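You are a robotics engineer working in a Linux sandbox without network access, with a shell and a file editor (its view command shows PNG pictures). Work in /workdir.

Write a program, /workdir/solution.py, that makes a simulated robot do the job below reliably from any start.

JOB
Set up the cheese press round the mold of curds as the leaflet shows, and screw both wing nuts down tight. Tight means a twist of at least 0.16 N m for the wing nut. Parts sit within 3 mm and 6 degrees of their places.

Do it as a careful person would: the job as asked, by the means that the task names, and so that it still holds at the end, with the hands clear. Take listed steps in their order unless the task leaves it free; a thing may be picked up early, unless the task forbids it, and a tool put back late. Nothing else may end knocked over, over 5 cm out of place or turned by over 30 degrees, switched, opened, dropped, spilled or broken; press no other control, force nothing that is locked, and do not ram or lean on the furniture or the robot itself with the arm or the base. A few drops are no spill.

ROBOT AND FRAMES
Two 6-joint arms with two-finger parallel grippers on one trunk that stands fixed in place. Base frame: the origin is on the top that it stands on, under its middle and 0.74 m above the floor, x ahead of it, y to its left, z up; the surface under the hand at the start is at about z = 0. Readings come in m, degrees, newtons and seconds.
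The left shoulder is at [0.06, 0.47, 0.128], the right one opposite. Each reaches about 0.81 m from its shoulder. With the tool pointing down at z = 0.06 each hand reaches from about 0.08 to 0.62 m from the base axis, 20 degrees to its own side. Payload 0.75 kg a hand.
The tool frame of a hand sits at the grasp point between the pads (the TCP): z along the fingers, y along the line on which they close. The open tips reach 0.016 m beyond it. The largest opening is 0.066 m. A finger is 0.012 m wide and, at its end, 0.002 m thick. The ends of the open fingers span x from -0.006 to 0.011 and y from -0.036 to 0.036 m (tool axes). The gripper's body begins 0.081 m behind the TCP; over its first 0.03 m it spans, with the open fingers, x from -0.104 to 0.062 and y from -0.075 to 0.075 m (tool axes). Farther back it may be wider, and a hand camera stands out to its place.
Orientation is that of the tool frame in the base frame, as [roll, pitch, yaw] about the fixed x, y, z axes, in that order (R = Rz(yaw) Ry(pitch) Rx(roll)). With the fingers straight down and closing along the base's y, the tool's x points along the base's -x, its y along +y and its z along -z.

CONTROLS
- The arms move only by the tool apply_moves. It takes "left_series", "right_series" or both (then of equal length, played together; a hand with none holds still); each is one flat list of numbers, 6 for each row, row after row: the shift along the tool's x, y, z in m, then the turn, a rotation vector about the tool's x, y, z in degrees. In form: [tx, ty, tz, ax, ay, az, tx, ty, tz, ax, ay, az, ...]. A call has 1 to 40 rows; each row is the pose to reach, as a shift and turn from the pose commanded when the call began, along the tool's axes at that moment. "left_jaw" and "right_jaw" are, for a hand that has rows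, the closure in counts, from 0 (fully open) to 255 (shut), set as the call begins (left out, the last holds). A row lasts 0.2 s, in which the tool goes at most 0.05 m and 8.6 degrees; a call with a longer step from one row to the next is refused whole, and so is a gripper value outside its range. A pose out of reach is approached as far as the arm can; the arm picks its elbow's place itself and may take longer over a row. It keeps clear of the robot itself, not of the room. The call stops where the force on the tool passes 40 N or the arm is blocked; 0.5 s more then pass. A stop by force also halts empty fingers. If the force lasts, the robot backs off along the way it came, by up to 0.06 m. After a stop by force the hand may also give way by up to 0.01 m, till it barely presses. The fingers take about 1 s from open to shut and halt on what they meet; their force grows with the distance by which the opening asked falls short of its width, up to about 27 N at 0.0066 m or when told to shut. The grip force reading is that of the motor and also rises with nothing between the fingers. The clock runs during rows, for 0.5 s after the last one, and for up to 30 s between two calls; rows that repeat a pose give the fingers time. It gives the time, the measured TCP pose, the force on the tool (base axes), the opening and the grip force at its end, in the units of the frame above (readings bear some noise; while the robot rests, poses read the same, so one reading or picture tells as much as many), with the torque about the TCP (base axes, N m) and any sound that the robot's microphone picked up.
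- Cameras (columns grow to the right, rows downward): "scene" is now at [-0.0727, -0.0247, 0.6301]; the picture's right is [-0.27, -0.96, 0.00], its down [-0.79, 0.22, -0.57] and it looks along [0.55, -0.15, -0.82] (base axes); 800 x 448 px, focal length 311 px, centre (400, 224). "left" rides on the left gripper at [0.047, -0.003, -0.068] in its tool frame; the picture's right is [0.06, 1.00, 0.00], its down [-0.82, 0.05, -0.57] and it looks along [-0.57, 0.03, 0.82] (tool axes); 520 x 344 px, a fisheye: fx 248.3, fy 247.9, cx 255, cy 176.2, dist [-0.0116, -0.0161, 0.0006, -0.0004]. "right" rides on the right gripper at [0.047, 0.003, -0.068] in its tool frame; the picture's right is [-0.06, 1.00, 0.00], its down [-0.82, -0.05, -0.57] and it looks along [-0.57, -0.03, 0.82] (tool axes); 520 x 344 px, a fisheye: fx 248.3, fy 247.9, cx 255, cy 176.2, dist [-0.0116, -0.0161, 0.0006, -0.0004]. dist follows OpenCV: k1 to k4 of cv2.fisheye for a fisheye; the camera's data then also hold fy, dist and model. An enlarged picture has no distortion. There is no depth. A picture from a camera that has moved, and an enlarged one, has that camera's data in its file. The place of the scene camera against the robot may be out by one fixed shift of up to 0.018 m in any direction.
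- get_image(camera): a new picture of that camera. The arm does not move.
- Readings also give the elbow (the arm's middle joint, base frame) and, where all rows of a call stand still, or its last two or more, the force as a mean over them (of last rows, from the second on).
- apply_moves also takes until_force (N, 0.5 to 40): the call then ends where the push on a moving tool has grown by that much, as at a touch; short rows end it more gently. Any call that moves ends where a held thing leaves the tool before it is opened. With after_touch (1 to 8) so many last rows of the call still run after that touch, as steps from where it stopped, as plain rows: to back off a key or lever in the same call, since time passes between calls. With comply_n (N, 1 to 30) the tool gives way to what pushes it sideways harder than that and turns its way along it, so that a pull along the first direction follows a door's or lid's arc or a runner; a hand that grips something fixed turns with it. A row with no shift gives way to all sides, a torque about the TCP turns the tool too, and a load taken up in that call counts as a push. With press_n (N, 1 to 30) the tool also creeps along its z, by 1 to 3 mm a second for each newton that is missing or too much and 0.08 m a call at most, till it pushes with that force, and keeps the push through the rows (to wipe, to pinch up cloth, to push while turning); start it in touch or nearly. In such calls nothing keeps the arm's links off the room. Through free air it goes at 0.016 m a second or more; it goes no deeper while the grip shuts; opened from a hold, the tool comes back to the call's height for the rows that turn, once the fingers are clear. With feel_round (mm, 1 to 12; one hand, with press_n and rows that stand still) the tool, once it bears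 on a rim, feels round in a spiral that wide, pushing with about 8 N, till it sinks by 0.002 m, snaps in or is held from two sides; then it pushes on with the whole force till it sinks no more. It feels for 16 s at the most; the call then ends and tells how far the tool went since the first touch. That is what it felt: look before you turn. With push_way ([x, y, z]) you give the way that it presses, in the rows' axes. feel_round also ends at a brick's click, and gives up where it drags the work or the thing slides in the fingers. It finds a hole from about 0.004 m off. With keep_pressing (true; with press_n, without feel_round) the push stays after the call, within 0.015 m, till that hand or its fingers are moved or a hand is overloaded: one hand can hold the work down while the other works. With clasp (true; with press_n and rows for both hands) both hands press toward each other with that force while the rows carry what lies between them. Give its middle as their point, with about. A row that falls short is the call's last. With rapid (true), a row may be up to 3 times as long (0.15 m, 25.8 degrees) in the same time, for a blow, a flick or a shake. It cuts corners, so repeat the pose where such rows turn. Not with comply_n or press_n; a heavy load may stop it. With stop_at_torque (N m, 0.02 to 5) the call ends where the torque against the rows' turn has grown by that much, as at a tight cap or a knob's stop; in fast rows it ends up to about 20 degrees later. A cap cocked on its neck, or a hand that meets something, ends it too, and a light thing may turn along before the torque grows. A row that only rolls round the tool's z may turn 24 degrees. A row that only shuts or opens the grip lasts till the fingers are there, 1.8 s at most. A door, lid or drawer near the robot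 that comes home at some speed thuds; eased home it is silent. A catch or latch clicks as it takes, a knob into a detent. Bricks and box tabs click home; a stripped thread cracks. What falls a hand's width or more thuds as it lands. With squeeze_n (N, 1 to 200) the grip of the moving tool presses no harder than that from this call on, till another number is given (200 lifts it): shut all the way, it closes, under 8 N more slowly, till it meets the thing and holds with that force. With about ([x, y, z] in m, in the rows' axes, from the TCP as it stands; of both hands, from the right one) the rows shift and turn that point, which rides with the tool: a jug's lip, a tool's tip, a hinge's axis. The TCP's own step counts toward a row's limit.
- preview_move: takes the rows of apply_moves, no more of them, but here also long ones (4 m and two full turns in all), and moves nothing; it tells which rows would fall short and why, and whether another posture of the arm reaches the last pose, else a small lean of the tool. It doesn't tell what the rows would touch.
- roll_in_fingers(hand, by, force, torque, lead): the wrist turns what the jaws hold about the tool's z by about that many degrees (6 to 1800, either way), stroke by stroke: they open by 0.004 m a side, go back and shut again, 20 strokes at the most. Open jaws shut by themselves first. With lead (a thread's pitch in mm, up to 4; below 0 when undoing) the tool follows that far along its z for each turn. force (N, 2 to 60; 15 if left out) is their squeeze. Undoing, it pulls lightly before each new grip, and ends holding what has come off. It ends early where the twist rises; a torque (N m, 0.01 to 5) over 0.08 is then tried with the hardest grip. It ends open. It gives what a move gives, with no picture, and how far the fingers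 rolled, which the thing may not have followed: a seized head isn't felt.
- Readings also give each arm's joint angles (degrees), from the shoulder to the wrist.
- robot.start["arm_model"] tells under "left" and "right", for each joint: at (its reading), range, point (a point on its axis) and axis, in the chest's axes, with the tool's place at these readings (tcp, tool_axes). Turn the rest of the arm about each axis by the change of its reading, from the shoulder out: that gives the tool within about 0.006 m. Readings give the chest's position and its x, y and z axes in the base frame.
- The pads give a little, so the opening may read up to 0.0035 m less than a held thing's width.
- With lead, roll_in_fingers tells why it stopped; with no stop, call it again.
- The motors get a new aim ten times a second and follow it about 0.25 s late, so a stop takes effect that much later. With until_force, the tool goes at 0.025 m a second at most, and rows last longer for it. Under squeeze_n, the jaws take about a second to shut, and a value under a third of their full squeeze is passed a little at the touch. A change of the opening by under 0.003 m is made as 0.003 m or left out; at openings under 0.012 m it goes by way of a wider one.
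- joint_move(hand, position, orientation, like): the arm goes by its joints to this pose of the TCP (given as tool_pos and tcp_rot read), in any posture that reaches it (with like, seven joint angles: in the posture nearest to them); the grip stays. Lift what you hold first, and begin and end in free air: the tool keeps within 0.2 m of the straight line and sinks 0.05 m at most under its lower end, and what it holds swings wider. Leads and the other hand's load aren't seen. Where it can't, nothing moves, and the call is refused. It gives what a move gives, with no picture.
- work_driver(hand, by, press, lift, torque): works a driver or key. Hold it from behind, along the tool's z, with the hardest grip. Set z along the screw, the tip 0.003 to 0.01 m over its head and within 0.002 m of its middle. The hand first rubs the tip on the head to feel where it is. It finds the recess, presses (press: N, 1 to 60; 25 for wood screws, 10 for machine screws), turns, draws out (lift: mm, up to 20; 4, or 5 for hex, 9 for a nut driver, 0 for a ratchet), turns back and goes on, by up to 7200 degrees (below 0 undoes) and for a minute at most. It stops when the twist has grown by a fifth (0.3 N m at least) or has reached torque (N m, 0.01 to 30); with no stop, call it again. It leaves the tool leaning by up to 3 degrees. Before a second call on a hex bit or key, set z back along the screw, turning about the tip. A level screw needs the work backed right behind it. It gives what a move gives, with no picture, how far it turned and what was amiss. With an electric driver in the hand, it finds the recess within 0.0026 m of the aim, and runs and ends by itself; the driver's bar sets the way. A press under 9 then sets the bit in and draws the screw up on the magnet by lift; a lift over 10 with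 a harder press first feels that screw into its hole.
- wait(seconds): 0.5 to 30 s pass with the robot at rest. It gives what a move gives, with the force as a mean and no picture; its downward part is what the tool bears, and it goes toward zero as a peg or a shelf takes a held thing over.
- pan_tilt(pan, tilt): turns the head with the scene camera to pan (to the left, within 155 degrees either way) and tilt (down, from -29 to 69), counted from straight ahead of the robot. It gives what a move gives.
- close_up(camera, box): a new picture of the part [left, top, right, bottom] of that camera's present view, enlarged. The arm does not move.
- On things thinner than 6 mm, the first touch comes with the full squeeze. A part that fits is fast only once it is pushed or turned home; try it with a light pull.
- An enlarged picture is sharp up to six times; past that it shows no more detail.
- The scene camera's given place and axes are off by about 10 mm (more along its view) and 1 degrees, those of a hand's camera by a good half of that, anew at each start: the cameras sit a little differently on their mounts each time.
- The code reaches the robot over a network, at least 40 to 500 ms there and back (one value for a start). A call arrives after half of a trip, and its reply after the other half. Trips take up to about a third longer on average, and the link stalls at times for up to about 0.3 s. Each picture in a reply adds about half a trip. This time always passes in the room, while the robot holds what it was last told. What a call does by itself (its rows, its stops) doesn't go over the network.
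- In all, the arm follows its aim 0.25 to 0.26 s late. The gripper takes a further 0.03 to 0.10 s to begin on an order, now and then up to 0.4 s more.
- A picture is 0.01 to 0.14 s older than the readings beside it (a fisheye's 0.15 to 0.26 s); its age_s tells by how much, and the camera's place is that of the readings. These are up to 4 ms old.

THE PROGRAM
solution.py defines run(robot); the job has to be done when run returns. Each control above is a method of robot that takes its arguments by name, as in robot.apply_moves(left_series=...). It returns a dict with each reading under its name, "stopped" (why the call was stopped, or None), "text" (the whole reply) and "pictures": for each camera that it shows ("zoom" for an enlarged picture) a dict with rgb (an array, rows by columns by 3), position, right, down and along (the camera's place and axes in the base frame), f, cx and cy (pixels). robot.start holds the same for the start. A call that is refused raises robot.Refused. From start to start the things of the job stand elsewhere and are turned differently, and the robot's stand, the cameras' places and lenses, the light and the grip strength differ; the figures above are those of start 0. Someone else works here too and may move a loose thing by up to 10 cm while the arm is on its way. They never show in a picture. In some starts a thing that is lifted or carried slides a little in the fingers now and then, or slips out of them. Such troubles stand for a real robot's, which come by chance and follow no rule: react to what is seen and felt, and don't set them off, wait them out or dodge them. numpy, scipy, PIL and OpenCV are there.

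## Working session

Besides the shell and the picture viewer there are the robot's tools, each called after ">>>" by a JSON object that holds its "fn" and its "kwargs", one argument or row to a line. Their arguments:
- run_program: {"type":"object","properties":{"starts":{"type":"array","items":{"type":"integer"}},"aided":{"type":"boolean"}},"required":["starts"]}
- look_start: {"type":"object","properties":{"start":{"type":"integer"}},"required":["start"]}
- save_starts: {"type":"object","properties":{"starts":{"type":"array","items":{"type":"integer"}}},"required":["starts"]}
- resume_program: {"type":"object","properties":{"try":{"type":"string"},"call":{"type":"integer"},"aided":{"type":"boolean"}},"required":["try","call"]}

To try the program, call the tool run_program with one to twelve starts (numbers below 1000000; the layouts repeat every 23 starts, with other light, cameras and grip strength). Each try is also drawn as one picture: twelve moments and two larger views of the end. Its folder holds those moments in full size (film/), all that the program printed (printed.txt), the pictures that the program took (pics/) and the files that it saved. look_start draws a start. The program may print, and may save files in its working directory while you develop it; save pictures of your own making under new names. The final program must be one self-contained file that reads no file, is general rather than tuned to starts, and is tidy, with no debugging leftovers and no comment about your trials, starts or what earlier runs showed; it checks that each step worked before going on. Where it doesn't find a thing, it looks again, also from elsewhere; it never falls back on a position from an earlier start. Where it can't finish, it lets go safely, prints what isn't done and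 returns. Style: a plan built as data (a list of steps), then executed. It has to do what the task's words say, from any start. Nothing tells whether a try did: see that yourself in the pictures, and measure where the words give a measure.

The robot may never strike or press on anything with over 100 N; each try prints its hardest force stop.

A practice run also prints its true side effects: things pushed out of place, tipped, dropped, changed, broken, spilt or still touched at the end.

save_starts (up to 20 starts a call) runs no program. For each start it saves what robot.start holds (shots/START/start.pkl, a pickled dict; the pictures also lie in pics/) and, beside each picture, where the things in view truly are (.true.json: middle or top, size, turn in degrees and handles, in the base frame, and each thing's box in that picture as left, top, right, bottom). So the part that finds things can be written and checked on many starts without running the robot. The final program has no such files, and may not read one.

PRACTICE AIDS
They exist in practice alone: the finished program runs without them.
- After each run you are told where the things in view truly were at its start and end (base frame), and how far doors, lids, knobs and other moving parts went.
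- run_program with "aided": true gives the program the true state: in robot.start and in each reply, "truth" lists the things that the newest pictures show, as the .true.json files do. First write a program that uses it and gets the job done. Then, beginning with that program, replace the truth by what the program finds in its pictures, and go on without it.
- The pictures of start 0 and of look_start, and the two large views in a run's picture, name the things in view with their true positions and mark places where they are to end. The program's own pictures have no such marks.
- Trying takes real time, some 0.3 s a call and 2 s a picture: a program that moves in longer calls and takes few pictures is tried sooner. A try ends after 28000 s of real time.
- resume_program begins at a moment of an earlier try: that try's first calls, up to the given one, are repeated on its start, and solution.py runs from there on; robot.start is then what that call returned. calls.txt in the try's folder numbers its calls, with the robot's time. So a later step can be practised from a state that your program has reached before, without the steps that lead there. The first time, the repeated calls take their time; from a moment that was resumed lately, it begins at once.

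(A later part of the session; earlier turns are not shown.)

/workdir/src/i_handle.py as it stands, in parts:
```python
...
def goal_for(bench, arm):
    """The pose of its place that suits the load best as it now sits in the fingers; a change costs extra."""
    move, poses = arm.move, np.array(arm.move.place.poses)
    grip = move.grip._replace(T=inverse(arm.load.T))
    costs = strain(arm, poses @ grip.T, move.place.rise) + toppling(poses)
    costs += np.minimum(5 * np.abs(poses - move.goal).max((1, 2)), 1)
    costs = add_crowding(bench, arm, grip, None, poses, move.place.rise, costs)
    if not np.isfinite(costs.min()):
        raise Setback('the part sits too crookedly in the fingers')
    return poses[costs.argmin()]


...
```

```bash
cd /workdir; grep -h RESULT runs/032*/trace.txt | grep "RESULT W" | sed 's/^\[[0-9]*\] RESULT W //' | sort | cut -c1-150 | awk '{print}' | sed 's/lean //; s/take //; s/ly in the fingers//' | head -130
```

```text
sq14 d4 o-2 r-17 19/49 g14.9 back g14.9 !!insert.goal_for:ooked t91
sq14 d4 o-2 r-18 18/49 g14.8 back g14.8 g14.8 t91
sq14 d4 o-2 r-18 19/49 g14.7 back g14.7 !!insert.goal_for:ooked t75
sq14 d4 o-2 r-18 19/49 g14.7 back g14.7 g14.7 t90
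sq14 d4 o-2 r-19 18/49 g14.7 back g14.7 g14.7 t90
sq14 d4 o-2 r-19 18/49 g14.9 stand g14.9 t3
sq14 d4 o-2 r-19 18/49 g15.0 back g15.0 !!insert.goal_for:ooked t90
sq14 d4 o-2 r-2 17/51 !!take.<lambda>.check_unmoved:he part has been moved t92
sq14 d4 o-2 r-20 14/51 g14.7 back g14.7 !!insert.goal_for:ooked t0
sq14 d4 o-2 r1 20/51 g14.7 stand g14.7 t1
sq14 d4 o-2 r18 10/51 g14.8 back g14.8 g14.8 t89
sq14 d4 o-2 r19 15/49 g15.0 back g15.0 g15.0 t92
sq14 d4 o-2 r19 17/49 g15.0 back g15.0 !!insert.goal_for:ooked t91
sq14 d4 o-2 r19 18/49 g14.8 back g14.8 g14.8 t91
sq14 d4 o-2 r19 18/49 g15.0 stand g15.0 t4
sq14 d4 o1 r-0 11/55 !!take:ingers missed the part t91
sq14 d4 o1 r-18 18/49 g15.0 back g15.0 g15.0 t90
sq14 d4 o1 r-18 19/49 g15.0 back g15.0 g15.0 t92
sq14 d4 o1 r-19 11/51 !!take.lift.rise_by.slide:ld thing left the tool t127
sq14 d4 o1 r-19 15/49 g15.0 stand g14.7 t0
sq14 d4 o1 r-19 17/49 g14.8 back g14.8 g14.8 t92
sq14 d4 o1 r-19 18/49 g15.0 back g15.0 g15.0 t89
sq14 d4 o1 r-20 11/51 g14.7 stand g14.7 t0
sq14 d4 o1 r-21 12/51 !!take.lift.rise_by.slide:ld thing left the tool t91
sq14 d4 o1 r1 20/51 g14.3 back g14.3 g14.3 t91
sq14 d4 o1 r1 21/51 g14.8 stand g14.8 t1
sq14 d4 o1 r1 22/51 g15.0 back g15.0 g15.0 t90
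sq14 d4 o1 r1 9/55 g14.7 back g14.7 g14.7 t93
sq14 d4 o1 r15 18/49 !!take:ingers missed the part t0
sq14 d4 o1 r17 18/49 g15.0 back g15.0 !!insert.goal_for:ooked t1
sq14 d4 o1 r18 12/55 g15.0 back g15.0 g15.0 t91
sq14 d4 o1 r18 18/49 g14.7 back g14.7 g12.9 t88
sq14 d4 o1 r18 18/49 g14.7 stand g14.7 t3
sq14 d4 o1 r18 26/47 g15.0 stand g15.0 t1
sq14 d4 o1 r18 8/51 !!take.lift.rise_by.slide:ld thing left the tool t92
sq14 d4 o1 r19 17/49 g15.0 stand g14.7 t0
sq14 d4 o1 r19 18/49 g14.4 back g14.4 !!insert.travel:ld thing left the tool t91
sq14 d4 o1 r19 18/49 g14.9 stand g14.9 t3
sq14 d4 o1 r20 12/51 g14.4 back g14.4 g14.4 t91
sq14 d4 o1 r20 15/49 g14.7 stand g14.7 t1
sq14 d4 o1 r20 18/49 g15.0 stand g15.0 t1
sq14 d4 o1 r27 9/47 !!take:ingers missed the part t91
sq14 d8 o1 r-18 19/49 g14.9 stand g14.9 t2
sq14 d8 o1 r-18 19/49 g15.0 stand g15.0 t1
sq14 d8 o1 r-19 17/49 g14.9 back g14.9 !!insert.goal_for:ooked t2
sq14 d8 o1 r-19 17/49 g15.0 back g15.0 !!insert.goal_for:ooked t1
sq14 d8 o1 r-19 18/49 g14.4 stand !!insert.goal_for:ooked t91
sq14 d8 o1 r-19 18/49 g14.7 back g14.7 !!insert.goal_for:ooked t91
sq14 d8 o1 r-19 18/49 g14.8 stand g14.8 t2
sq14 d8 o1 r19 18/49 g15.0 back g15.0 !!insert.goal_for:ooked t92
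sq200 d4 o-2 r-18 18/49 g14.3 back g14.3 g14.3 t91
sq200 d4 o-2 r-18 19/49 g14.4 back g14.4 !!insert.goal_for:ooked t4
sq200 d4 o-2 r-19 16/49 g14.6 back g14.6 g14.6 t90
sq200 d4 o-2 r-19 17/49 g14.3 back g14.3 !!insert.goal_for:ooked t92
sq200 d4 o-2 r-19 17/49 g14.4 back g14.4 g14.4 t90
sq200 d4 o-2 r-19 17/49 g14.4 back g14.4 g14.4 t91
sq200 d4 o-2 r-19 17/49 g14.4 stand g13.8 t1
sq200 d4 o-2 r-19 18/49 g14.4 back g14.1 g14.1 t90
sq200 d4 o-2 r1 23/51 g14.4 stand g14.4 t1
sq200 d4 o-2 r18 18/49 !!take.lift.rise_by.slide:ld thing left the tool t91
sq200 d4 o-2 r18 18/49 g14.3 back g14.3 !!insert.goal_for:ooked t91
sq200 d4 o-2 r18 18/49 g14.3 back g14.3 g14.3 t91
sq200 d4 o-2 r18 19/49 g14.3 back g14.3 !!insert.goal_for:ooked t90
sq200 d4 o-2 r19 17/49 g14.3 stand !!insert.goal_for:ooked t91
sq200 d4 o-2 r19 18/49 g14.4 back g14.4 g14.4 t91
sq200 d4 o-2 r19 18/49 g14.5 stand g14.5 t1
sq200 d4 o-2 r19 26/47 g14.5 back g14.5 g14.5 t90
sq200 d4 o-2 r19 26/47 g14.5 stand g14.5 t2
sq200 d4 o1 r-1 20/51 g13.9 back g13.9 !!insert.goal_for:ooked t1
sq200 d4 o1 r-19 14/51 g14.5 back g14.5 !!insert.goal_for:ooked t91
sq200 d4 o1 r-19 18/49 g14.3 stand g14.3 t2
sq200 d4 o1 r-19 19/49 g14.3 back g14.3 g14.3 t91
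sq200 d4 o1 r-19 27/47 g14.6 back g14.6 g14.6 t91
sq200 d4 o1 r-20 16/49 g14.4 back g14.4 g14.4 t89
sq200 d4 o1 r-22 17/49 g14.4 back g14.4 g14.4 t90
sq200 d4 o1 r19 11/51 !!take:ingers missed the part t91
sq200 d4 o1 r19 15/49 g14.4 back g14.4 g14.4 t91
sq200 d4 o1 r19 17/49 g14.4 stand g14.4 t1
sq200 d4 o1 r19 17/49 g14.6 back g14.6 g14.6 t92
sq200 d4 o1 r19 18/49 g14.4 stand g14.4 t2
sq200 d4 o1 r19 18/49 g14.5 back g14.5 !!insert.goal_for:ooked t0
sq200 d4 o1 r19 19/49 g14.6 stand g14.6 t4
sq200 d4 o1 r20 12/51 !!take:ingers missed the part t1
sq200 d4 o1 r20 17/49 g14.4 back g14.4 g14.4 t91
sq200 d4 o1 r21 14/55 g14.3 stand g14.3 t2
sq200 d8 o1 r-18 18/49 g14.3 stand !!insert.goal_for:ooked t91
sq200 d8 o1 r-18 19/49 g14.3 back g14.3 !!insert.goal_for:ooked t1
sq200 d8 o1 r-19 16/49 g14.3 back g14.3 !!insert.goal_for:ooked t0
sq200 d8 o1 r-19 17/49 g14.5 back g14.5 !!insert.goal_for:ooked t93
sq200 d8 o1 r-19 18/49 g14.3 stand g14.3 t0
sq200 d8 o1 r-19 18/49 g14.4 stand !!insert.goal_for:ooked t90
sq200 d8 o1 r-19 20/49 g14.5 stand g14.5 t2
sq200 d8 o1 r-19 26/47 g14.6 stand g14.6 t1
sq200 d8 o1 r16 20/49 g14.3 back g14.3 !!insert.goal_for:ooked t91
sq200 d8 o1 r17 18/49 g14.3 stand g14.3 t2
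sq200 d8 o1 r17 18/49 g14.6 back g14.6 !!insert.goal_for:ooked t91
sq200 d8 o1 r18 18/49 g14.3 back g14.3 !!insert.goal_for:ooked t91
sq200 d8 o1 r18 18/49 g14.3 stand !!insert.goal_for:ooked t91
sq200 d8 o1 r18 18/49 g14.4 back g14.4 !!insert.goal_for:ooked t92
sq200 d8 o1 r19 17/49 g14.4 back g14.1 !!insert.goal_for:ooked t95
sq200 d8 o1 r19 18/49 g14.3 back g14.3 !!insert.goal_for:ooked t90
sq200 d8 o1 r19 18/49 g14.5 back g14.5 !!insert.goal_for:ooked t91
sq200 d8 o1 r20 17/49 g14.3 back g14.3 !!insert.goal_for:ooked t1
sq200 d8 o1 r20 17/49 g14.4 back g14.4 !!insert.goal_for:ooked t4
```

```bash
cd /workdir; cat dev/rec.py | head -40; for s in 15 33; do tail -5 runs/032_start$s/trace.txt | cut -c1-200; tail -4 runs/032_start$s/calls.txt | cut -c1-300; done
```

```text
# ---- dev recorder
import pickle, time as _time, traceback
class Rec:
    def __init__(s, robot):
        s._r = robot; s.start = robot.start; s.Refused = robot.Refused; s.log = [('start', {}, robot.start)]
    def __getattr__(s, name):
        def f(**kw):
            try:
                r = getattr(s._r, name)(**kw)
            except s.Refused as e:
                s.log.append((name, kw, {'refused': str(e)})); raise
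            s.log.append((name, kw, r)); return r
        return f
    def save(s):
        out = []
        for n, k, r in s.log:
            r = dict(r)
            r['pictures'] = {c: {**p, 'rgb': cv2.imencode('.jpg', np.asarray(p['rgb']), [1, 96])[1] if False else None} for c, p in r.get('pictures', {}).items()}
            out.append((n, k, r))
        pickle.dump(out, open('log.pkl', 'wb'))
def run(robot):
    np.set_printoptions(precision=2, suppress=True, linewidth=170)
    rec = Rec(robot)
    try:
        main(rec)
    except Exception:
        print(traceback.format_exc())
    finally:
        rec.save()
[420]  seen nut 0.78 [136.84 -38.95   8.18] tilt 90.0 roll 19 err [ 0.53  0.28 -0.82]
[420] RESULT lay r-0 lean 45/45 take g40.9 stand g40.9 t90
[420]  move right cost 2.96 width 16 open 25 gripcost 0.00 lean 17 49 to [ 302.93 -375.07   13.92] 30 0.3 s G:wing
[433]   held nut 0.78 [ 2.3  0.6 -2.7 -2.1 -2.5 -4.3] gap 14.7 err [-0.84 -0.07  1.2 ]
[437]   held nut 0.81 [-0.1  0.6  1.6  0.8 -1.1 -1.1] gap 14.7 err [1.54 0.04 0.88]
434 911.8 s apply_moves
435 916.5 s apply_moves
436 920.1 s wait
437 920.2 s close_up
[391]  seen nut 0.79 [142.78 -79.02   8.74] tilt 91.3 roll -19 err [ 0.15 -0.14 -0.26]
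[391] RESULT lay r1 lean 45/45 take g40.9 stand g40.9 t91
[391]  move right cost 2.86 width 16 open 25 gripcost 0.00 lean 12 51 to [140.   -85.85   3.92] 30 0.4 s G:wing
[401]   held nut 0.76 [ 0.1 -0.4 -0.9 -0.7  4.5 -0.6] gap 14.6 err [-0.77 -0.36  0.09]
[405]   held nut 0.77 [ 0.4  0.4  0.8  1.5 -4.1  0.2] gap 14.6 err [-0.27  0.86  1.46]
402 988.2 s apply_moves
403 993.5 s apply_moves
404 997.2 s wait
405 997.4 s close_up
```

```bash
cd /workdir; ls; wc -l src/*; ls runs | tail -5; ls dev
```

```text
dev
pics
runs
shots
solution.py
src
start0
   94 src/a_math.py
  101 src/b_view.py
  155 src/c_shape.py
   53 src/c_things.py
   93 src/c_zkinds.py
  182 src/d_arm.py
  164 src/e_motion.py
   77 src/f_fit.py
   94 src/f_search.py
  104 src/g_calibrate.py
  231 src/h_bench.py
  256 src/i_handle.py
  239 src/k_plan.py
 1843 total
032_start30
032_start33
032_start4
032_start6
032_start7
_src.py
aid.py
build.py
data.py
e1.py
e10.py
e11.py
e12.py
e13.py
e2.py
e3.py
e4.py
e5.py
e6.py
e7.py
e8.py
e9.py
ed.py
explib.py
geo.py
lib.py
mont.py
off.py
rec.py
servo.py
servo2.py
servo3.py
servo4.py
sm.py
t10.py
t11.py
t12.py
t13.py
t14.py
t15.py
t16.py
t17.py
t18.py
t19.py
t20.py
t21.py
t22.py
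t23.py
t24.py
t25.py
t26.py
t27.py
t28.py
t29.py
t3.py
t30.py
t31.py
t32.py
t33.py
t33b.py
t34.py
t35.py
t36.py
t37.py
t38.py
t39.py
t4.py
t40.py
t41.py
t42.py
t43.py
t44.py
t5.py
t6.py
t7.py
t8.py
t9.py
trace.py
```

```bash
cd /workdir; cat src/a_math* src/c_things* src/c_zkinds*
```

```text
"""Sets up the cheese press as its leaflet shows and screws both wing nuts tight.

The joint readings are some degrees off, so the arms and the cameras are first calibrated on the
press itself. Each part is then found in the pictures, stood upright if it lies, measured in the
fingers, lowered onto its place and checked there. Lengths are in metres, angles in radians, and a
pose is a 4 x 4 matrix in the base frame.
"""
import collections
import contextlib
import copy
import itertools

import cv2
import numpy as np
from scipy.optimize import least_squares
from scipy.sparse.csgraph import dijkstra
from scipy.spatial import ConvexHull
from scipy.spatial.transform import Rotation

MM = 1e-3
DEG = np.pi / 180
UNITS = np.array([MM] * 3 + [DEG] * 3)
UP = np.array([0.0, 0.0, 1.0])


class Setback(Exception):
    """An attempt did not work; the step may be tried again."""


# ---------------------------------------------------------------- poses

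def unit(v):
    v = np.asarray(v, float)
    return v / (np.linalg.norm(v, axis=-1, keepdims=True) + 1e-12)


def pose(rotation=np.eye(3), position=(0, 0, 0)):
    rotation, position = np.asarray(rotation, float), np.asarray(position, float)
    T = np.zeros(np.broadcast_shapes(rotation.shape[:-2], position.shape[:-1]) + (4, 4))
    T[..., :3, :3], T[..., :3, 3], T[..., 3, 3] = rotation, position, 1
    return T


def shift(x=0.0, y=0.0, z=0.0):
    return pose(position=np.stack(np.broadcast_arrays(x, y, z), -1))


def turn(axis, angle):
    """The pose turned about 'x', 'y' or 'z'; the angle may be an array."""
    i, j = {'x': (1, 2), 'y': (2, 0), 'z': (0, 1)}[axis]
    T = np.tile(np.eye(4), np.shape(angle) + (1, 1))
    T[..., i, i] = T[..., j, j] = np.cos(angle)
    T[..., j, i], T[..., i, j] = np.sin(angle), -np.sin(angle)
    return T


def inverse(T):
    return np.linalg.inv(T)


def carry(T, points):
    """Points, given in the frame of a pose (or of each of several), in the frame around it."""
    return np.asarray(points) @ np.swapaxes(T[..., :3, :3], -1, -2) + (
        T[:3, 3] if T.ndim == 2 else T[..., None, :3, 3])


def nudged(T, step):
    """The pose shifted by step[:3] and turned about its own origin by step[3:]."""
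    return pose(cv2.Rodrigues(np.array(step[3:], float))[0] @ T[:3, :3], T[:3, 3] + step[:3])


def difference(T, origin):
    """The step that nudges origin to T."""
    spin = Rotation.from_matrix(T[..., :3, :3] @ origin[:3, :3].T).as_rotvec()
    return np.concatenate([T[..., :3, 3] - origin[:3, 3], spin], -1)


def facing(position, z, x):
    """The pose whose z axis is z and whose x axis is as near to x as it can be."""
    z = unit(z)
    y = unit(np.cross(z, x))
    return pose(np.stack([np.cross(y, z), y, z], -1), position)


def heading(T):
    return np.arctan2(T[1, 0], T[0, 0])


def tilt(T):
    return np.arccos(np.clip(T[2, 2], -1, 1))


def wrapped(angle, period=2 * np.pi):
    return (angle + period / 2) % period - period / 2


# ---------------------------------------------------------------- the press, the room and the gripper

SLAB = np.array([0.16, 0.25, 0.033])
ROD_SIDE, ROD_TOP = 0.1, 0.191
PRESS = Body([block(SLAB[0], SLAB[1], 0.003, SLAB[2], 0.003)]
             + [Tube(0, radius, bottom, top, (0, y)) for y in (-ROD_SIDE, ROD_SIDE)
                for radius, bottom, top in ((0.0039, SLAB[2], ROD_TOP - 2 * MM), (0.003, ROD_TOP - 2 * MM, ROD_TOP))])
LEAFLET = Body([Hull(corners((0.24, 0.42), (-0.3, 0.3), [0]) + corners((0.39, 0.42), (-0.3, 0.3), [0.27]))])
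BOARD_TOP = 0.01
BOARD = Body([block(0.33, 0.28, 0, BOARD_TOP, 0.002)])
PEGS = Body([Tube(0, 0.004, BOARD_TOP, 0.018, (-0.115, y)) for y in (0.03, 0.09)])
TABLE = Body([block(3, 3, -0.1, 0)])
STAND = Body([Tube(0, 0.045, 0, 0.7)] + [Tube(0, radius, 0, top, (0.06, y)) for y in (-0.47, 0.47)
                                         for radius, top in ((0.095, 0.02), (0.07, 0.08))])
FOOT_ZONE = Body([block(0.22, 0.195, -0.25, -0.02, 0.063)])

OPENING, TIP = 0.066, 0.016
FINGER = np.array(corners((-0.006, 0.007), (0, 0.002), [TIP]) + corners((-0.021, 0.023), [0.025], [-0.033])
                  + corners((-0.028, 0.03), (0.002, 0.026), (-0.048, -0.062)))
PALM = np.array([[x, y, -0.1, 0.022] for x in (-0.012, 0.016) for y in np.linspace(-0.056, 0.056, 5)]
                + [[0.05, 0, -0.078, 0.02], [-0.088, 0, -0.113, 0.029], [-0.055, 0, -0.125, 0.03],
                   [0, 0, -0.145, 0.045], [0, 0, -0.2, 0.05]])
HAND = Body([Hull(corners((-0.11, 0.07), (-0.075, 0.075), (-0.2, -0.06)))])


def floors(bodies):
    """The table, and the boards among some bodies."""
    return [TABLE, *(body for body in bodies if body.solids is BOARD.solids)]


def fingers(gap):
    """The two fingers in the tool's frame."""
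    return Body([Hull((FINGER + [0, gap / 2, 0]) * [1, side, 1]) for side in (-1, 1)])


# ---------------------------------------------------------------- the parts, each with its origin under its middle

def millimetres(*sizes):
    return np.array(sizes) * MM


WING = millimetres((7.5, 2.4), (20, 8.4), (21, 10.5), (20.7, 19.5), (19.2, 22.2), (16, 22.8), (13.4, 21.2), (7.8, 12.2))
PAN = Body([Tube(*millimetres(*ring)) for ring in ((66.8, 69.8, 0, 21.7), (0, 68, 0, 3.5), (50.8, 53, 3, 6.3), (53, 54.5, 3, 10))])
MOLD = Body([Tube(*millimetres(47.5, 50, 1, 85)), Tube(*millimetres(0, 47.5, 0, 50))])
FOLLOWER = Body([Tube(*millimetres(0, 46, 1.5, 10)), Tube(*millimetres(0, 12.5, 10, 31.5))])
PUSHER = Body([Tube(*millimetres(13.5, 20.85, 0.6, 23)), Tube(*millimetres(0, 20.85, 23, 49.2))])
BAR = Body([block(*millimetres(239.6, 35.55, 0.3, 19.7))],
           [Tube(*millimetres(0, 5, 20, 20), (x, 0)) for x in (-ROD_SIDE, ROD_SIDE)])
COLLAR = Body([Tube(*millimetres(4.6, 10.95, 0.8, 13.2))])
NUT = Body([Tube(*millimetres(4.8, 8.9, 0.6, 12.4))]
           + [Hull([(side * x, y, z) for x, z in WING for y in millimetres(-1.8, 1.8)]) for side in (-1, 1)])


def turns(tilts, yaw_step, spins=(0,), yaw_range=360):
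    """Turns of a part: spun about its axis, tilted, then turned about the upright; in degrees."""
    return [turn('z', yaw * DEG) @ turn('x', tilted * DEG) @ turn('z', spin * DEG)
            for tilted in tilts for yaw in range(0, yaw_range, yaw_step) for spin in spins]


def pinches(place, width, depths, leans, slacks=(14,)):
    """Grips about a pose on a part, closing along its y and leaning about it; in mm and degrees.

    The depth is how far the finger tips reach beyond that pose, the slack how much wider they open.
    """
    return [Grip(place @ turn('y', np.pi + lean * DEG) @ shift(z=depth * MM - TIP), width * MM,
                 (width + slack) * MM, (depths[0] - depth) / 10 + (slacks[0] - slack) / 10)
            for depth in depths for lean in leans for slack in slacks]


def wall_pinches(radius, top, width, depth):
    return [grip for side in (-1, 1)
            for grip in pinches(shift(*millimetres(0, side * radius, top - depth + 7)), width, [7], range(-20, 21, 5))]


def scoops():
    """Grips on the wings of a nut that lie flat on something: the finger tips go right down to it."""
    grips = []
    for side, lean in itertools.product((-90, 90), np.arange(-37.5, 38, 7.5)):
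        depth = (1.1 - 6.5 * abs(np.sin(lean * DEG))) / np.cos(lean * DEG)
        grips += pinches(WING_TIPS, 42, [depth], [side + lean], (14, 8))
    return [grip._replace(sink=2 * MM) for grip in grips]


def dearer(grips, cost):
    return [grip._replace(cost=grip.cost + cost) for grip in grips]


# A kind of part has: its shape and number, its tint, the turns in which it usually or seldom lies, the
# turns that leave it alike, how far it may shift in the fingers, grips to mount it and to turn it over,
# and the tilts from which it settles upright when it is let go.
Kind = collections.namedtuple('Kind', 'shape count tint usual odd symmetries play grips turning settling',
                              defaults=([], [0]))
# A grip has: the tool's pose on the part, the part's width there, the fingers' opening beforehand, its cost,
# how far the finger tips may press on what is under the part, and how far above its rest the part is let go.
Grip = collections.namedtuple('Grip', 'T width opening cost sink hover', defaults=(0.0, 0.0))
UPRIGHT, ROUND, TWO_WAYS = [np.eye(4)], turns([0], 10), turns([0], 180)
SOME_LEAN, ANY_LEAN = np.arange(-30, 31, 7.5), np.arange(-180, 180, 7.5)
ALONG_X = turn('z', np.pi / 2)
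WING_TIPS = shift(z=15 * MM) @ ALONG_X
HUB_FACES = [grip for side in (-1, 1) for grip in pinches(
    shift(z=6.5 * MM) @ turn('x', side * np.pi / 2), 13, [6, 3, 0, -2, -4], range(-40, 41, 10), (10, 6))]
ONE_WING = [grip._replace(hover=3.5 * MM) for side in (-1, 1) for grip in pinches(
    shift(side * 17.3 * MM, 0, 15.4 * MM) @ turn('y', side * 58 * DEG) @ ALONG_X, 15.8, [6, 4, 2],
    [face + lean for face in (-90, 90) for lean in range(-40, 41, 10)], (9, 5))]
PLAY = (3, 0.7, 3, 3, 8, 3)
KINDS = {
    'pan': Kind(PAN, 1, 'plain', UPRIGHT, turns([7], 45), ROUND, (1.5, 0.4, 2, 0.4, 0.6, 3),
                wall_pinches(68.3, 22, 3, 15)),
    'mold': Kind(MOLD, 1, 'plain', UPRIGHT, turns([8], 45), ROUND, PLAY, wall_pinches(48.75, 85, 3, 24)),
    'follower': Kind(FOLLOWER, 1, 'yellow', UPRIGHT, turns([10], 45), ROUND, PLAY,
                     pinches(shift(z=23 * MM), 25, [8], SOME_LEAN)),
    'pusher': Kind(PUSHER, 1, 'wood', UPRIGHT + turns([90], 10), [turn('x', np.pi), *turns([20], 45)], ROUND, PLAY,
                   pinches(shift(z=32 * MM), 42, [12], SOME_LEAN, (16, 10)),
                   pinches(shift(z=28 * MM) @ ALONG_X, 42, [10, 6], ANY_LEAN, (16, 10)), [0, 10]),
    'bar': Kind(BAR, 1, 'brown', turns([0], 4, yaw_range=180), [], TWO_WAYS, PLAY,
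                pinches(shift(z=10 * MM), 36, [6, 4], range(-25, 26, 5), (16, 10))),
    'collar': Kind(COLLAR, 2, 'black', UPRIGHT + turns([45], 30) + turns([90], 30, yaw_range=180), turns([25, 65], 30),
                   ROUND + [shift(z=14 * MM) @ T for T in turns([180], 10)], PLAY,
                   pinches(shift(z=7 * MM), 22, [5, 3, 1], SOME_LEAN, (14, 8)),
                   pinches(shift(z=7 * MM) @ ALONG_X, 22, [5, 3, 1], ANY_LEAN, (14, 8)), [0, 15, 30]),
    'nut': Kind(NUT, 2, 'yellow', turns([0], 20, yaw_range=180) + turns([90, 135], 20),
                turns([25, 65, 115, 160], 20) + turns([90], 20, (-20, 20)), TWO_WAYS, (3, 1, 3, 9, 9, 9),
                pinches(shift(z=10 * MM), 18, [6, 4], [0], (14, 8)),
                pinches(WING_TIPS, 42, [7, 5, 3], ANY_LEAN, (14, 8)) + HUB_FACES + dearer(ONE_WING, 1)
                + dearer(scoops(), 4), [0, 15, -15, 30, -30]),
}


def name_of(body):
    return next(name for name, kind in KINDS.items() if kind.shape.solids is body.solids)


def kind_of(body):
    return KINDS[name_of(body)]


def upright(body):
    """The body in that of its like poses which has its top most nearly up."""
    return body.at(max((body.T @ T for T in kind_of(body).symmetries), key=lambda T: round(T[2, 2], 6)))


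def squared(body, level):
    """The body stood exactly upright on a level."""
    return body.at(shift(*body.T[:2, 3], level) @ turn('z', heading(body.T)))
```

```bash
cd /workdir; cat src/d_arm* src/e_motion*
```

```text
# ---------------------------------------------------------------- arms

JOINTS = [0, 1, 3, 4, 5, 6]
TOOL_AXES = pose([[0, 0, 1], [0, 1, 0], [-1, 0, 0]])
ELBOW_CRANK = np.arctan2(0.06, 0.3)
DEAD_BAND = np.array([0.1, 0.3, 0.4, 0.22, 0.18, 0.1]) * DEG
DEAD_BAND_BY_REACH = np.array([0, 1.1, 0, 0, 0, 0]) * DEG


class Linkage:
    """The kinematics of an arm with a given shoulder, link lengths and errors of its joint readings."""

    def __init__(self, shoulder, links, offsets=np.zeros(6)):
        self.shoulder, self.links, self.offsets = shoulder, links, offsets

    def frames(self, q):
        """The frames at the elbow, at the wrist and at the tool."""
        a = np.moveaxis(q + self.offsets, -1, 0)
        upper, fore, hand = self.links
        elbow = (self.shoulder @ turn('z', a[0]) @ turn('y', a[1] + ELBOW_CRANK) @ shift(z=upper)
                 @ turn('y', a[2] - ELBOW_CRANK - np.pi / 2))
        wrist = elbow @ shift(fore) @ turn('x', a[3]) @ turn('y', a[4])
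        return elbow, wrist, wrist @ turn('x', a[5]) @ shift(hand) @ TOOL_AXES

    def forward(self, q):
        return self.frames(q)[2]

    def solve(self, T):
        """The joint readings for tool poses, not a number where they are out of reach."""
        upper, fore, hand = self.links
        T = inverse(self.shoulder) @ T
        x, y, z = np.moveaxis(T[..., :3, 3] - hand * T[..., :3, 2], -1, 0)
        waist, level = np.arctan2(y, x), np.hypot(x, y)
        cosine = (level ** 2 + z ** 2 - upper ** 2 - fore ** 2) / (2 * upper * fore)
        bend = np.arccos(np.where(np.abs(cosine) <= 1, cosine, np.nan))
        lean = np.arctan2(level, z) - np.arctan2(fore * np.sin(bend), upper + fore * np.cos(bend))
        rest = turn('y', np.pi / 2 - lean - bend) @ turn('z', -waist) @ T @ TOOL_AXES.T
        angles = [waist, lean - ELBOW_CRANK, bend + ELBOW_CRANK, np.arctan2(rest[..., 1, 0], -rest[..., 2, 0]),
                  np.arccos(np.clip(rest[..., 0, 0], -1, 1)), np.arctan2(rest[..., 0, 1], rest[..., 0, 2])]
        return wrapped(np.stack(angles, -1) - self.offsets)


class Friction:
    """A Kalman filter for each joint: how far its command leads its reading, and how wide its dead band is."""

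    def __init__(self):
        self.scale = np.ones(6)
        self.forget()

    def forget(self):
        self.lead = np.zeros(6)
        self.doubt = np.tile(np.diag([DEG, 0.35]) ** 2, (6, 1, 1))

    def learn(self, band, moved):
        size, moving = np.linalg.norm(moved), np.abs(moved) > 0.15 * DEG
        self.doubt += np.diag([0.04 * DEG + 0.03 * size, 0.01 + 0.1 * size]) ** 2
        slopes = np.stack([np.ones(6), band * np.sign(np.where(moving, moved, self.lead))], -1)
        slopes *= (moving | (np.abs(self.lead) > band * self.scale))[:, None]
        shared = np.einsum('nij,nj->ni', self.doubt, slopes)
        gain = shared / ((shared * slopes).sum(1, keepdims=True) + (0.2 * DEG) ** 2)
        miss = self.lead - slopes[:, 1] * self.scale
        self.lead -= gain[:, 0] * miss
        self.scale = np.clip(self.scale + gain[:, 1] * miss, 0.3, 2.5)
        self.doubt -= gain[:, :, None] * shared[:, None]


class Arm(Linkage):
    """One arm as calibrated. Its linkage `given` is the one by which the robot reads and commands it."""

    def __init__(self, robot, side):
        self.robot, self.side, self.readings = robot, side, robot.start
        self.outward = 1 if side == 'left' else -1
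        model = robot.start['arm_model'][side]
        shoulder, elbow, wrist = np.array(model['point'])[[1, 3, 5]]
        super().__init__(pose(position=shoulder + np.round(robot.start['chest position'], 3)),
                         np.linalg.norm([elbow - shoulder, wrist - elbow, model['tcp'] - wrist], axis=1))
        self.given = Linkage(self.shoulder, self.links)
        self.limits = np.array(model['range'])[JOINTS] * DEG
        self.limits[2], self.limits[4, 0] = (24 * DEG, 174 * DEG), 12 * DEG
        self.lens = robot.start['pictures'][side]
        self.mount = self.given_mount = inverse(self.T) @ camera_pose(self.lens)
        self.friction = Friction()
        self.white = self.load = self.move = None

    def leeway(self, q):
        """How far joint angles are from the limits, a stretched elbow and a straight wrist."""
        return np.nan_to_num(np.minimum(q - self.limits[:, 0], self.limits[:, 1] - q).min(-1), nan=-1.0)

    @property
    def q(self):
        turned = Rotation.from_euler('xyz', self.readings[self.side + '_tcp_rot'], degrees=True)
        return self.given.solve(pose(turned.as_matrix(), self.readings[self.side + '_tool_pos']))

    @property
    def T(self):
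        return self.forward(self.q)

    @property
    def gap(self):
        return self.readings[self.side + '_finger_gap']

    @property
    def grips(self):
        """Whether the fingers are shut on something."""
        return self.gap > 0.7 * MM and self.readings[self.side + '_gripper_force'] > 8

    @property
    def force(self):
        return np.array(self.readings[self.side + '_ft_force'])

    @property
    def twist(self):
        """The torque against a roll about the tool's z."""
        return -self.T[:3, 2] @ self.readings[self.side + '_ft_torque']

    def look(self, points):
        """An enlarged picture from the hand's camera of the part of its view that holds the points."""
        local = carry(inverse(self.T @ self.mount), points)
        angles = np.arctan2(np.linalg.norm(local[:, :2], axis=1, keepdims=True), local[:, 2:])
        pixels = self.lens['f'] * angles * unit(local[:, :2]) + [self.lens['cx'], self.lens['cy']]
        inset = np.array([60, 0])
        box = framed(pixels, inset, np.array(self.lens['rgb'].shape[1::-1]) - inset, 50)
        picture = self.robot.close_up(camera=self.side, box=box)['pictures']['zoom']
        return View(picture, self.T @ self.mount, self.white, [fingers(self.gap).at(self.T)] + self.carried())

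    def carried(self):
        return [self.load.at(self.T @ self.load.T)] if self.load else []

    def dead_band(self, q):
        wrist = self.frames(q)[1][..., :2, 3]
        reach = np.linalg.norm(wrist - self.shoulder[:2, 3], axis=-1, keepdims=True)
        return DEAD_BAND + DEAD_BAND_BY_REACH * np.maximum(reach - 0.18, 0)

    def rows(self, aims):
        """The rows, in the robot's terms, that command the joints to some aims."""
        steps = inverse(self.given.forward(self.q + self.friction.lead)) @ self.given.forward(np.array(aims))
        return difference(steps, np.eye(4)) / ([1] * 3 + [DEG] * 3)

    def command(self, rows, **options):
        """One call with rows in the robot's terms. Returns why it was stopped, if it was."""
        self.readings = self.robot.apply_moves(**{self.side + '_series': np.ravel(rows).tolist()}, **options)
        if self.readings['stopped']:
            self.friction.forget()
        elif 'out of reach' in self.readings['text']:
            self.friction.forget()
            raise Setback(f'the {self.side} arm cannot reach there')
        return self.readings['stopped']

    def roll(self, angle, step=22 * DEG, **options):
        """Turns the last joint and leaves the commands of the others as they are."""
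        rows = 1 + int(abs(angle) / step)
        shares = np.minimum(np.arange(1, rows + 3) / rows, 1)
        aim = self.q + self.friction.lead + angle * np.eye(6)[5]
        stopped = self.command(np.outer(shares, angle / DEG * np.eye(6)[5]), **options)
        if not stopped:
            self.friction.lead = aim - self.q
        return stopped

    def set_gap(self, gap):
        self.roll(0.0, **{self.side + '_jaw': int(round(255 * (1 - np.clip(gap / OPENING, 0, 1))))})
        self.friction.doubt[:, 0, 0] += (0.3 * DEG) ** 2

    def send(self, path, free=True, **options):
        """One call that takes the joints along a path, leading each by its friction.

        Nothing is learnt from it unless the hand is free. Returns why it was stopped, if it was.
        """
        before, friction = self.q, self.friction
        bands, aims, last = self.dead_band(path) * friction.scale, [], before
        lead = np.clip(friction.lead, -bands[0], bands[0])
        for q, band in zip(path, bands):
            moving = np.abs(q - last) > 0.06 * DEG
            lead, last = np.where(moving, np.sign(q - last) * band, lead), np.where(moving, q, last)
            aims.append(q + lead)
        stopped = self.command(self.rows(aims), **options)
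        if not stopped:
            friction.lead = aims[-1] - self.q
            if free:
                friction.learn(self.dead_band(self.q), self.q - before)
        return stopped


# ---------------------------------------------------------------- ways through the room

ROW_SHIFT, ROW_TURN = 0.035, 7 * DEG
STANDOFF = 0.04
JOINT_COST = np.array([1.0, 1.0, 1.0, 0.3, 0.4, 0.15])


def hand_balls(gap, load=None):
    """Balls (x, y, z, radius) that fill the gripper and its load, in the tool's frame."""
    fine = fingers(gap).skin(3 * MM)
    points = [fingers(gap).skin(12 * MM), fine[fine[:, 2] > 6 * MM]] + ([load.skin(12 * MM)] if load else [])
    return np.concatenate([PALM, np.pad(np.concatenate(points), ((0, 0), (0, 1)))])


def clearance(arm, q, balls, obstacles):
    """How far the arm stays from the obstacles, for each row of joint angles."""
    elbow, wrist, tool = arm.frames(q)
    forearm = carry(elbow, np.linspace(0.06, 0.26, 6)[:, None] * [1, 0, 0])
    centres = np.concatenate([carry(tool, balls[:, :3]), forearm], -2)
    radii = np.concatenate([balls[:, 3], np.full(6, 0.04)])
    return np.min([(body.distance(centres, 0.08) - radii).min(-1) for body in obstacles], 0)


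def joint_line(arm, a, b, step=ROW_SHIFT, turn_step=ROW_TURN):
    """Rows from joint angles a to b, none of which moves the tool by more than a step."""
    tools = arm.forward(np.linspace(a, b, 21))
    moves = difference(inverse(tools[:-1]) @ tools[1:], np.eye(4))
    rows = 20 * max(np.linalg.norm(moves[:, :3], axis=1).max() / step,
                    np.linalg.norm(moves[:, 3:], axis=1).max() / turn_step)
    return np.linspace(a, b, int(rows) + 2)[1:]


def foot_room(arm, q, balls):
    """About how far the hand stays from the zone round the arm's foot that the robot keeps it out of."""
    return clearance(arm.given, q, balls, [FOOT_ZONE.at(arm.given.shoulder)])


def admitted(arm, T, gap):
    """Whether the robot lets the hand, opened to a gap, come down to a pose near the arm's foot."""
    if foot_room(arm, arm.solve(T), hand_balls(gap)) > 0.02:
        return True
    if abs(arm.gap - gap) > 3 * MM:
        arm.set_gap(gap)
    T = shift(*3 * MM * unit((arm.shoulder - T)[:2, 3])) @ T
    way = arm.solve(np.array([shift(0.06, 0, 0.1) @ T, T @ shift(z=-STANDOFF), T, shift(z=STANDOFF) @ T]))
    way = way[np.isfinite(way).all(1)]
    rows = arm.rows([*joint_line(arm, arm.q, way[0], 0.1, 20 * DEG), *way[1:]])
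    return "robot's body" not in arm.robot.preview_move(**{arm.side + '_series': rows.ravel().tolist()})['text']


def detours(arm, ends):
    """Joint angles beside the line between two ends, drawn back and up, with the tool's lean kept."""
    lifts = shift(*np.transpose(corners((0, -0.08, -0.15), [0], (0.02, 0.06, 0.11, 0.17))))
    steps = np.array([[waist * arm.outward, shoulder, elbow, 0, -shoulder - elbow, 0] for waist, shoulder, elbow
                      in corners((0, 18), (0, -7, -15, -28, -45), (-15, 0, 15, 35))]) * DEG
    vias = (np.linspace(*ends, 3)[:, None] + steps).reshape(-1, 6)
    vias[:, 4] = np.minimum(vias[:, 4], arm.limits[4, 1] - 4 * DEG)
    vias = np.concatenate([vias, arm.solve(lifts[:, None] @ arm.forward(ends)).reshape(-1, 6)])
    return vias[arm.leeway(vias) > 3 * DEG]


def route(arm, goal, balls, obstacles, margin, allowed=None):
    """The corners of the shortest way to joint angles that keeps a margin round the obstacles."""
    def room(q):
        return np.minimum(clearance(arm, q, balls, obstacles), foot_room(arm, q, balls))

    def blocked(i, j):
        q = joint_line(arm, stops[i], stops[j], 12 * MM, 6 * DEG)
        if allowed and not allowed(arm.forward(q)).all():
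            return True
        gone = np.arange(1, len(q) + 1)
        wanted = np.minimum(margin, np.minimum(needed[i] + 2 * MM * gone, needed[j] + 2 * MM * (len(q) - gone)))
        return any(np.any(room(q[k::4]) < wanted[k::4]) for k in (2, 0, 1, 3) if k < len(q))

    ends = np.array([arm.q, goal])
    vias = detours(arm, ends)
    if allowed:
        vias = vias[allowed(arm.forward(vias))]
    stops = np.concatenate([ends, vias[room(vias) > margin + 5 * MM]])
    needed = np.minimum(room(stops) - 2 * MM, margin)
    costs = np.linalg.norm((stops[:, None] - stops) * JOINT_COST, axis=-1) + 0.1
    clear = set()
    for _ in range(400):
        before = dijkstra(costs, indices=0, return_predecessors=True)[1]
        if before[1] < 0:
            break
        way = [1]
        while way[0]:
            way.insert(0, before[way[0]])
        for i, j in zip(way, way[1:]):
            if (i, j) not in clear and blocked(i, j):
                costs[i, j] = np.inf
                costs[[i, j]] *= 1.05
                break
            clear.add((i, j))
        else:
            return stops[way[1:]]
    raise Setback(f'the {arm.side} arm finds no free way')


def follow(arm, goal, step=ROW_SHIFT, **options):
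    """Moves straight by the joints and comes to rest. Returns why it was stopped, if it was."""
    rows = np.concatenate([joint_line(arm, arm.q, goal, step), [goal]])
    for part in np.array_split(rows, 1 + len(rows) // 40):
        stopped = arm.send(part, **options)
        if stopped:
            return stopped
    return None


def straight(arm, T, step=10 * MM):
    """Rows of joint angles that take the tool along a straight line to a pose, or None if the arm cannot."""
    start = arm.T
    whole = difference(T, start)
    rows = 1 + int(max(np.linalg.norm(whole[:3]) / step, np.linalg.norm(whole[3:]) / (4 * DEG)))
    path = arm.solve(np.array([nudged(start, whole * share) for share in np.linspace(0, 1, rows + 1)[1:]]))
    return path if np.abs(np.diff([arm.q, *path], axis=0)).max() < 45 * DEG else None


def slide(arm, T, step=10 * MM, **options):
    """Takes the tool along a straight line to a pose near by."""
    path = straight(arm, T, step)
    if path is None:
        raise Setback(f'the {arm.side} arm cannot reach there')
    stopped = arm.send(np.concatenate([path, path[-1:]]), **options)
    if stopped:
        raise Setback(f'the {arm.side} arm was stopped: {stopped}')


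def rise_by(arm, height, step=10 * MM):
    """Raises the tool straight up by a height, or by as much of it as the arm can."""
    for rise in np.arange(height, 5 * MM, -0.01):
        T = shift(z=rise) @ arm.T
        if arm.leeway(arm.solve(T)) > 0.5 * DEG and straight(arm, T) is not None:
            slide(arm, T, step)
            return


def align(arm, T, points, tolerance):
    """Corrects the tool's pose till some points that ride with it are where that pose would have them."""
    def miss():
        return np.linalg.norm((carry(T, points) - carry(arm.T, points)) * [1, 1, 0.5], axis=-1).max()

    for attempt in range(6):
        if miss() < tolerance:
            return
        slide(arm, T)
        if attempt and miss() > (3 if np.linalg.norm(arm.force) > 15 else 6) * MM:
            raise Setback(f'the {arm.side} hand is held back')


def viewpoints(arm, aim, distance, obstacles, margin, chance, size=1500):
    """Joint angles, drawn by chance, from which the hand's camera looks down on a point."""
    draw = chance.uniform
    tools = (turn('z', draw(-np.pi, np.pi, size)) @ turn('y', np.pi + draw(0, 50 * DEG, size))
             @ turn('z', draw(-np.pi, np.pi, size)))
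    sights = distance * draw(0.8, 1.2, (size, 1)) * unit(draw([-0.25, -0.6, 1], [0.25, -0.25, 1], (size, 3)))
    tools[:, :3, 3] = aim - np.einsum('nij,nj->ni', tools[:, :3, :3], carry(arm.mount, sights))
    q = arm.solve(tools)
    q = q[(arm.leeway(q) > 8 * DEG) & (unit((tools @ arm.mount)[:, :3, 3] - aim)[:, 2] > 0.7)]
    balls = hand_balls(OPENING)
    return q[(clearance(arm, q, balls, obstacles) > margin) & (foot_room(arm, q, balls) > 0.02)]
```

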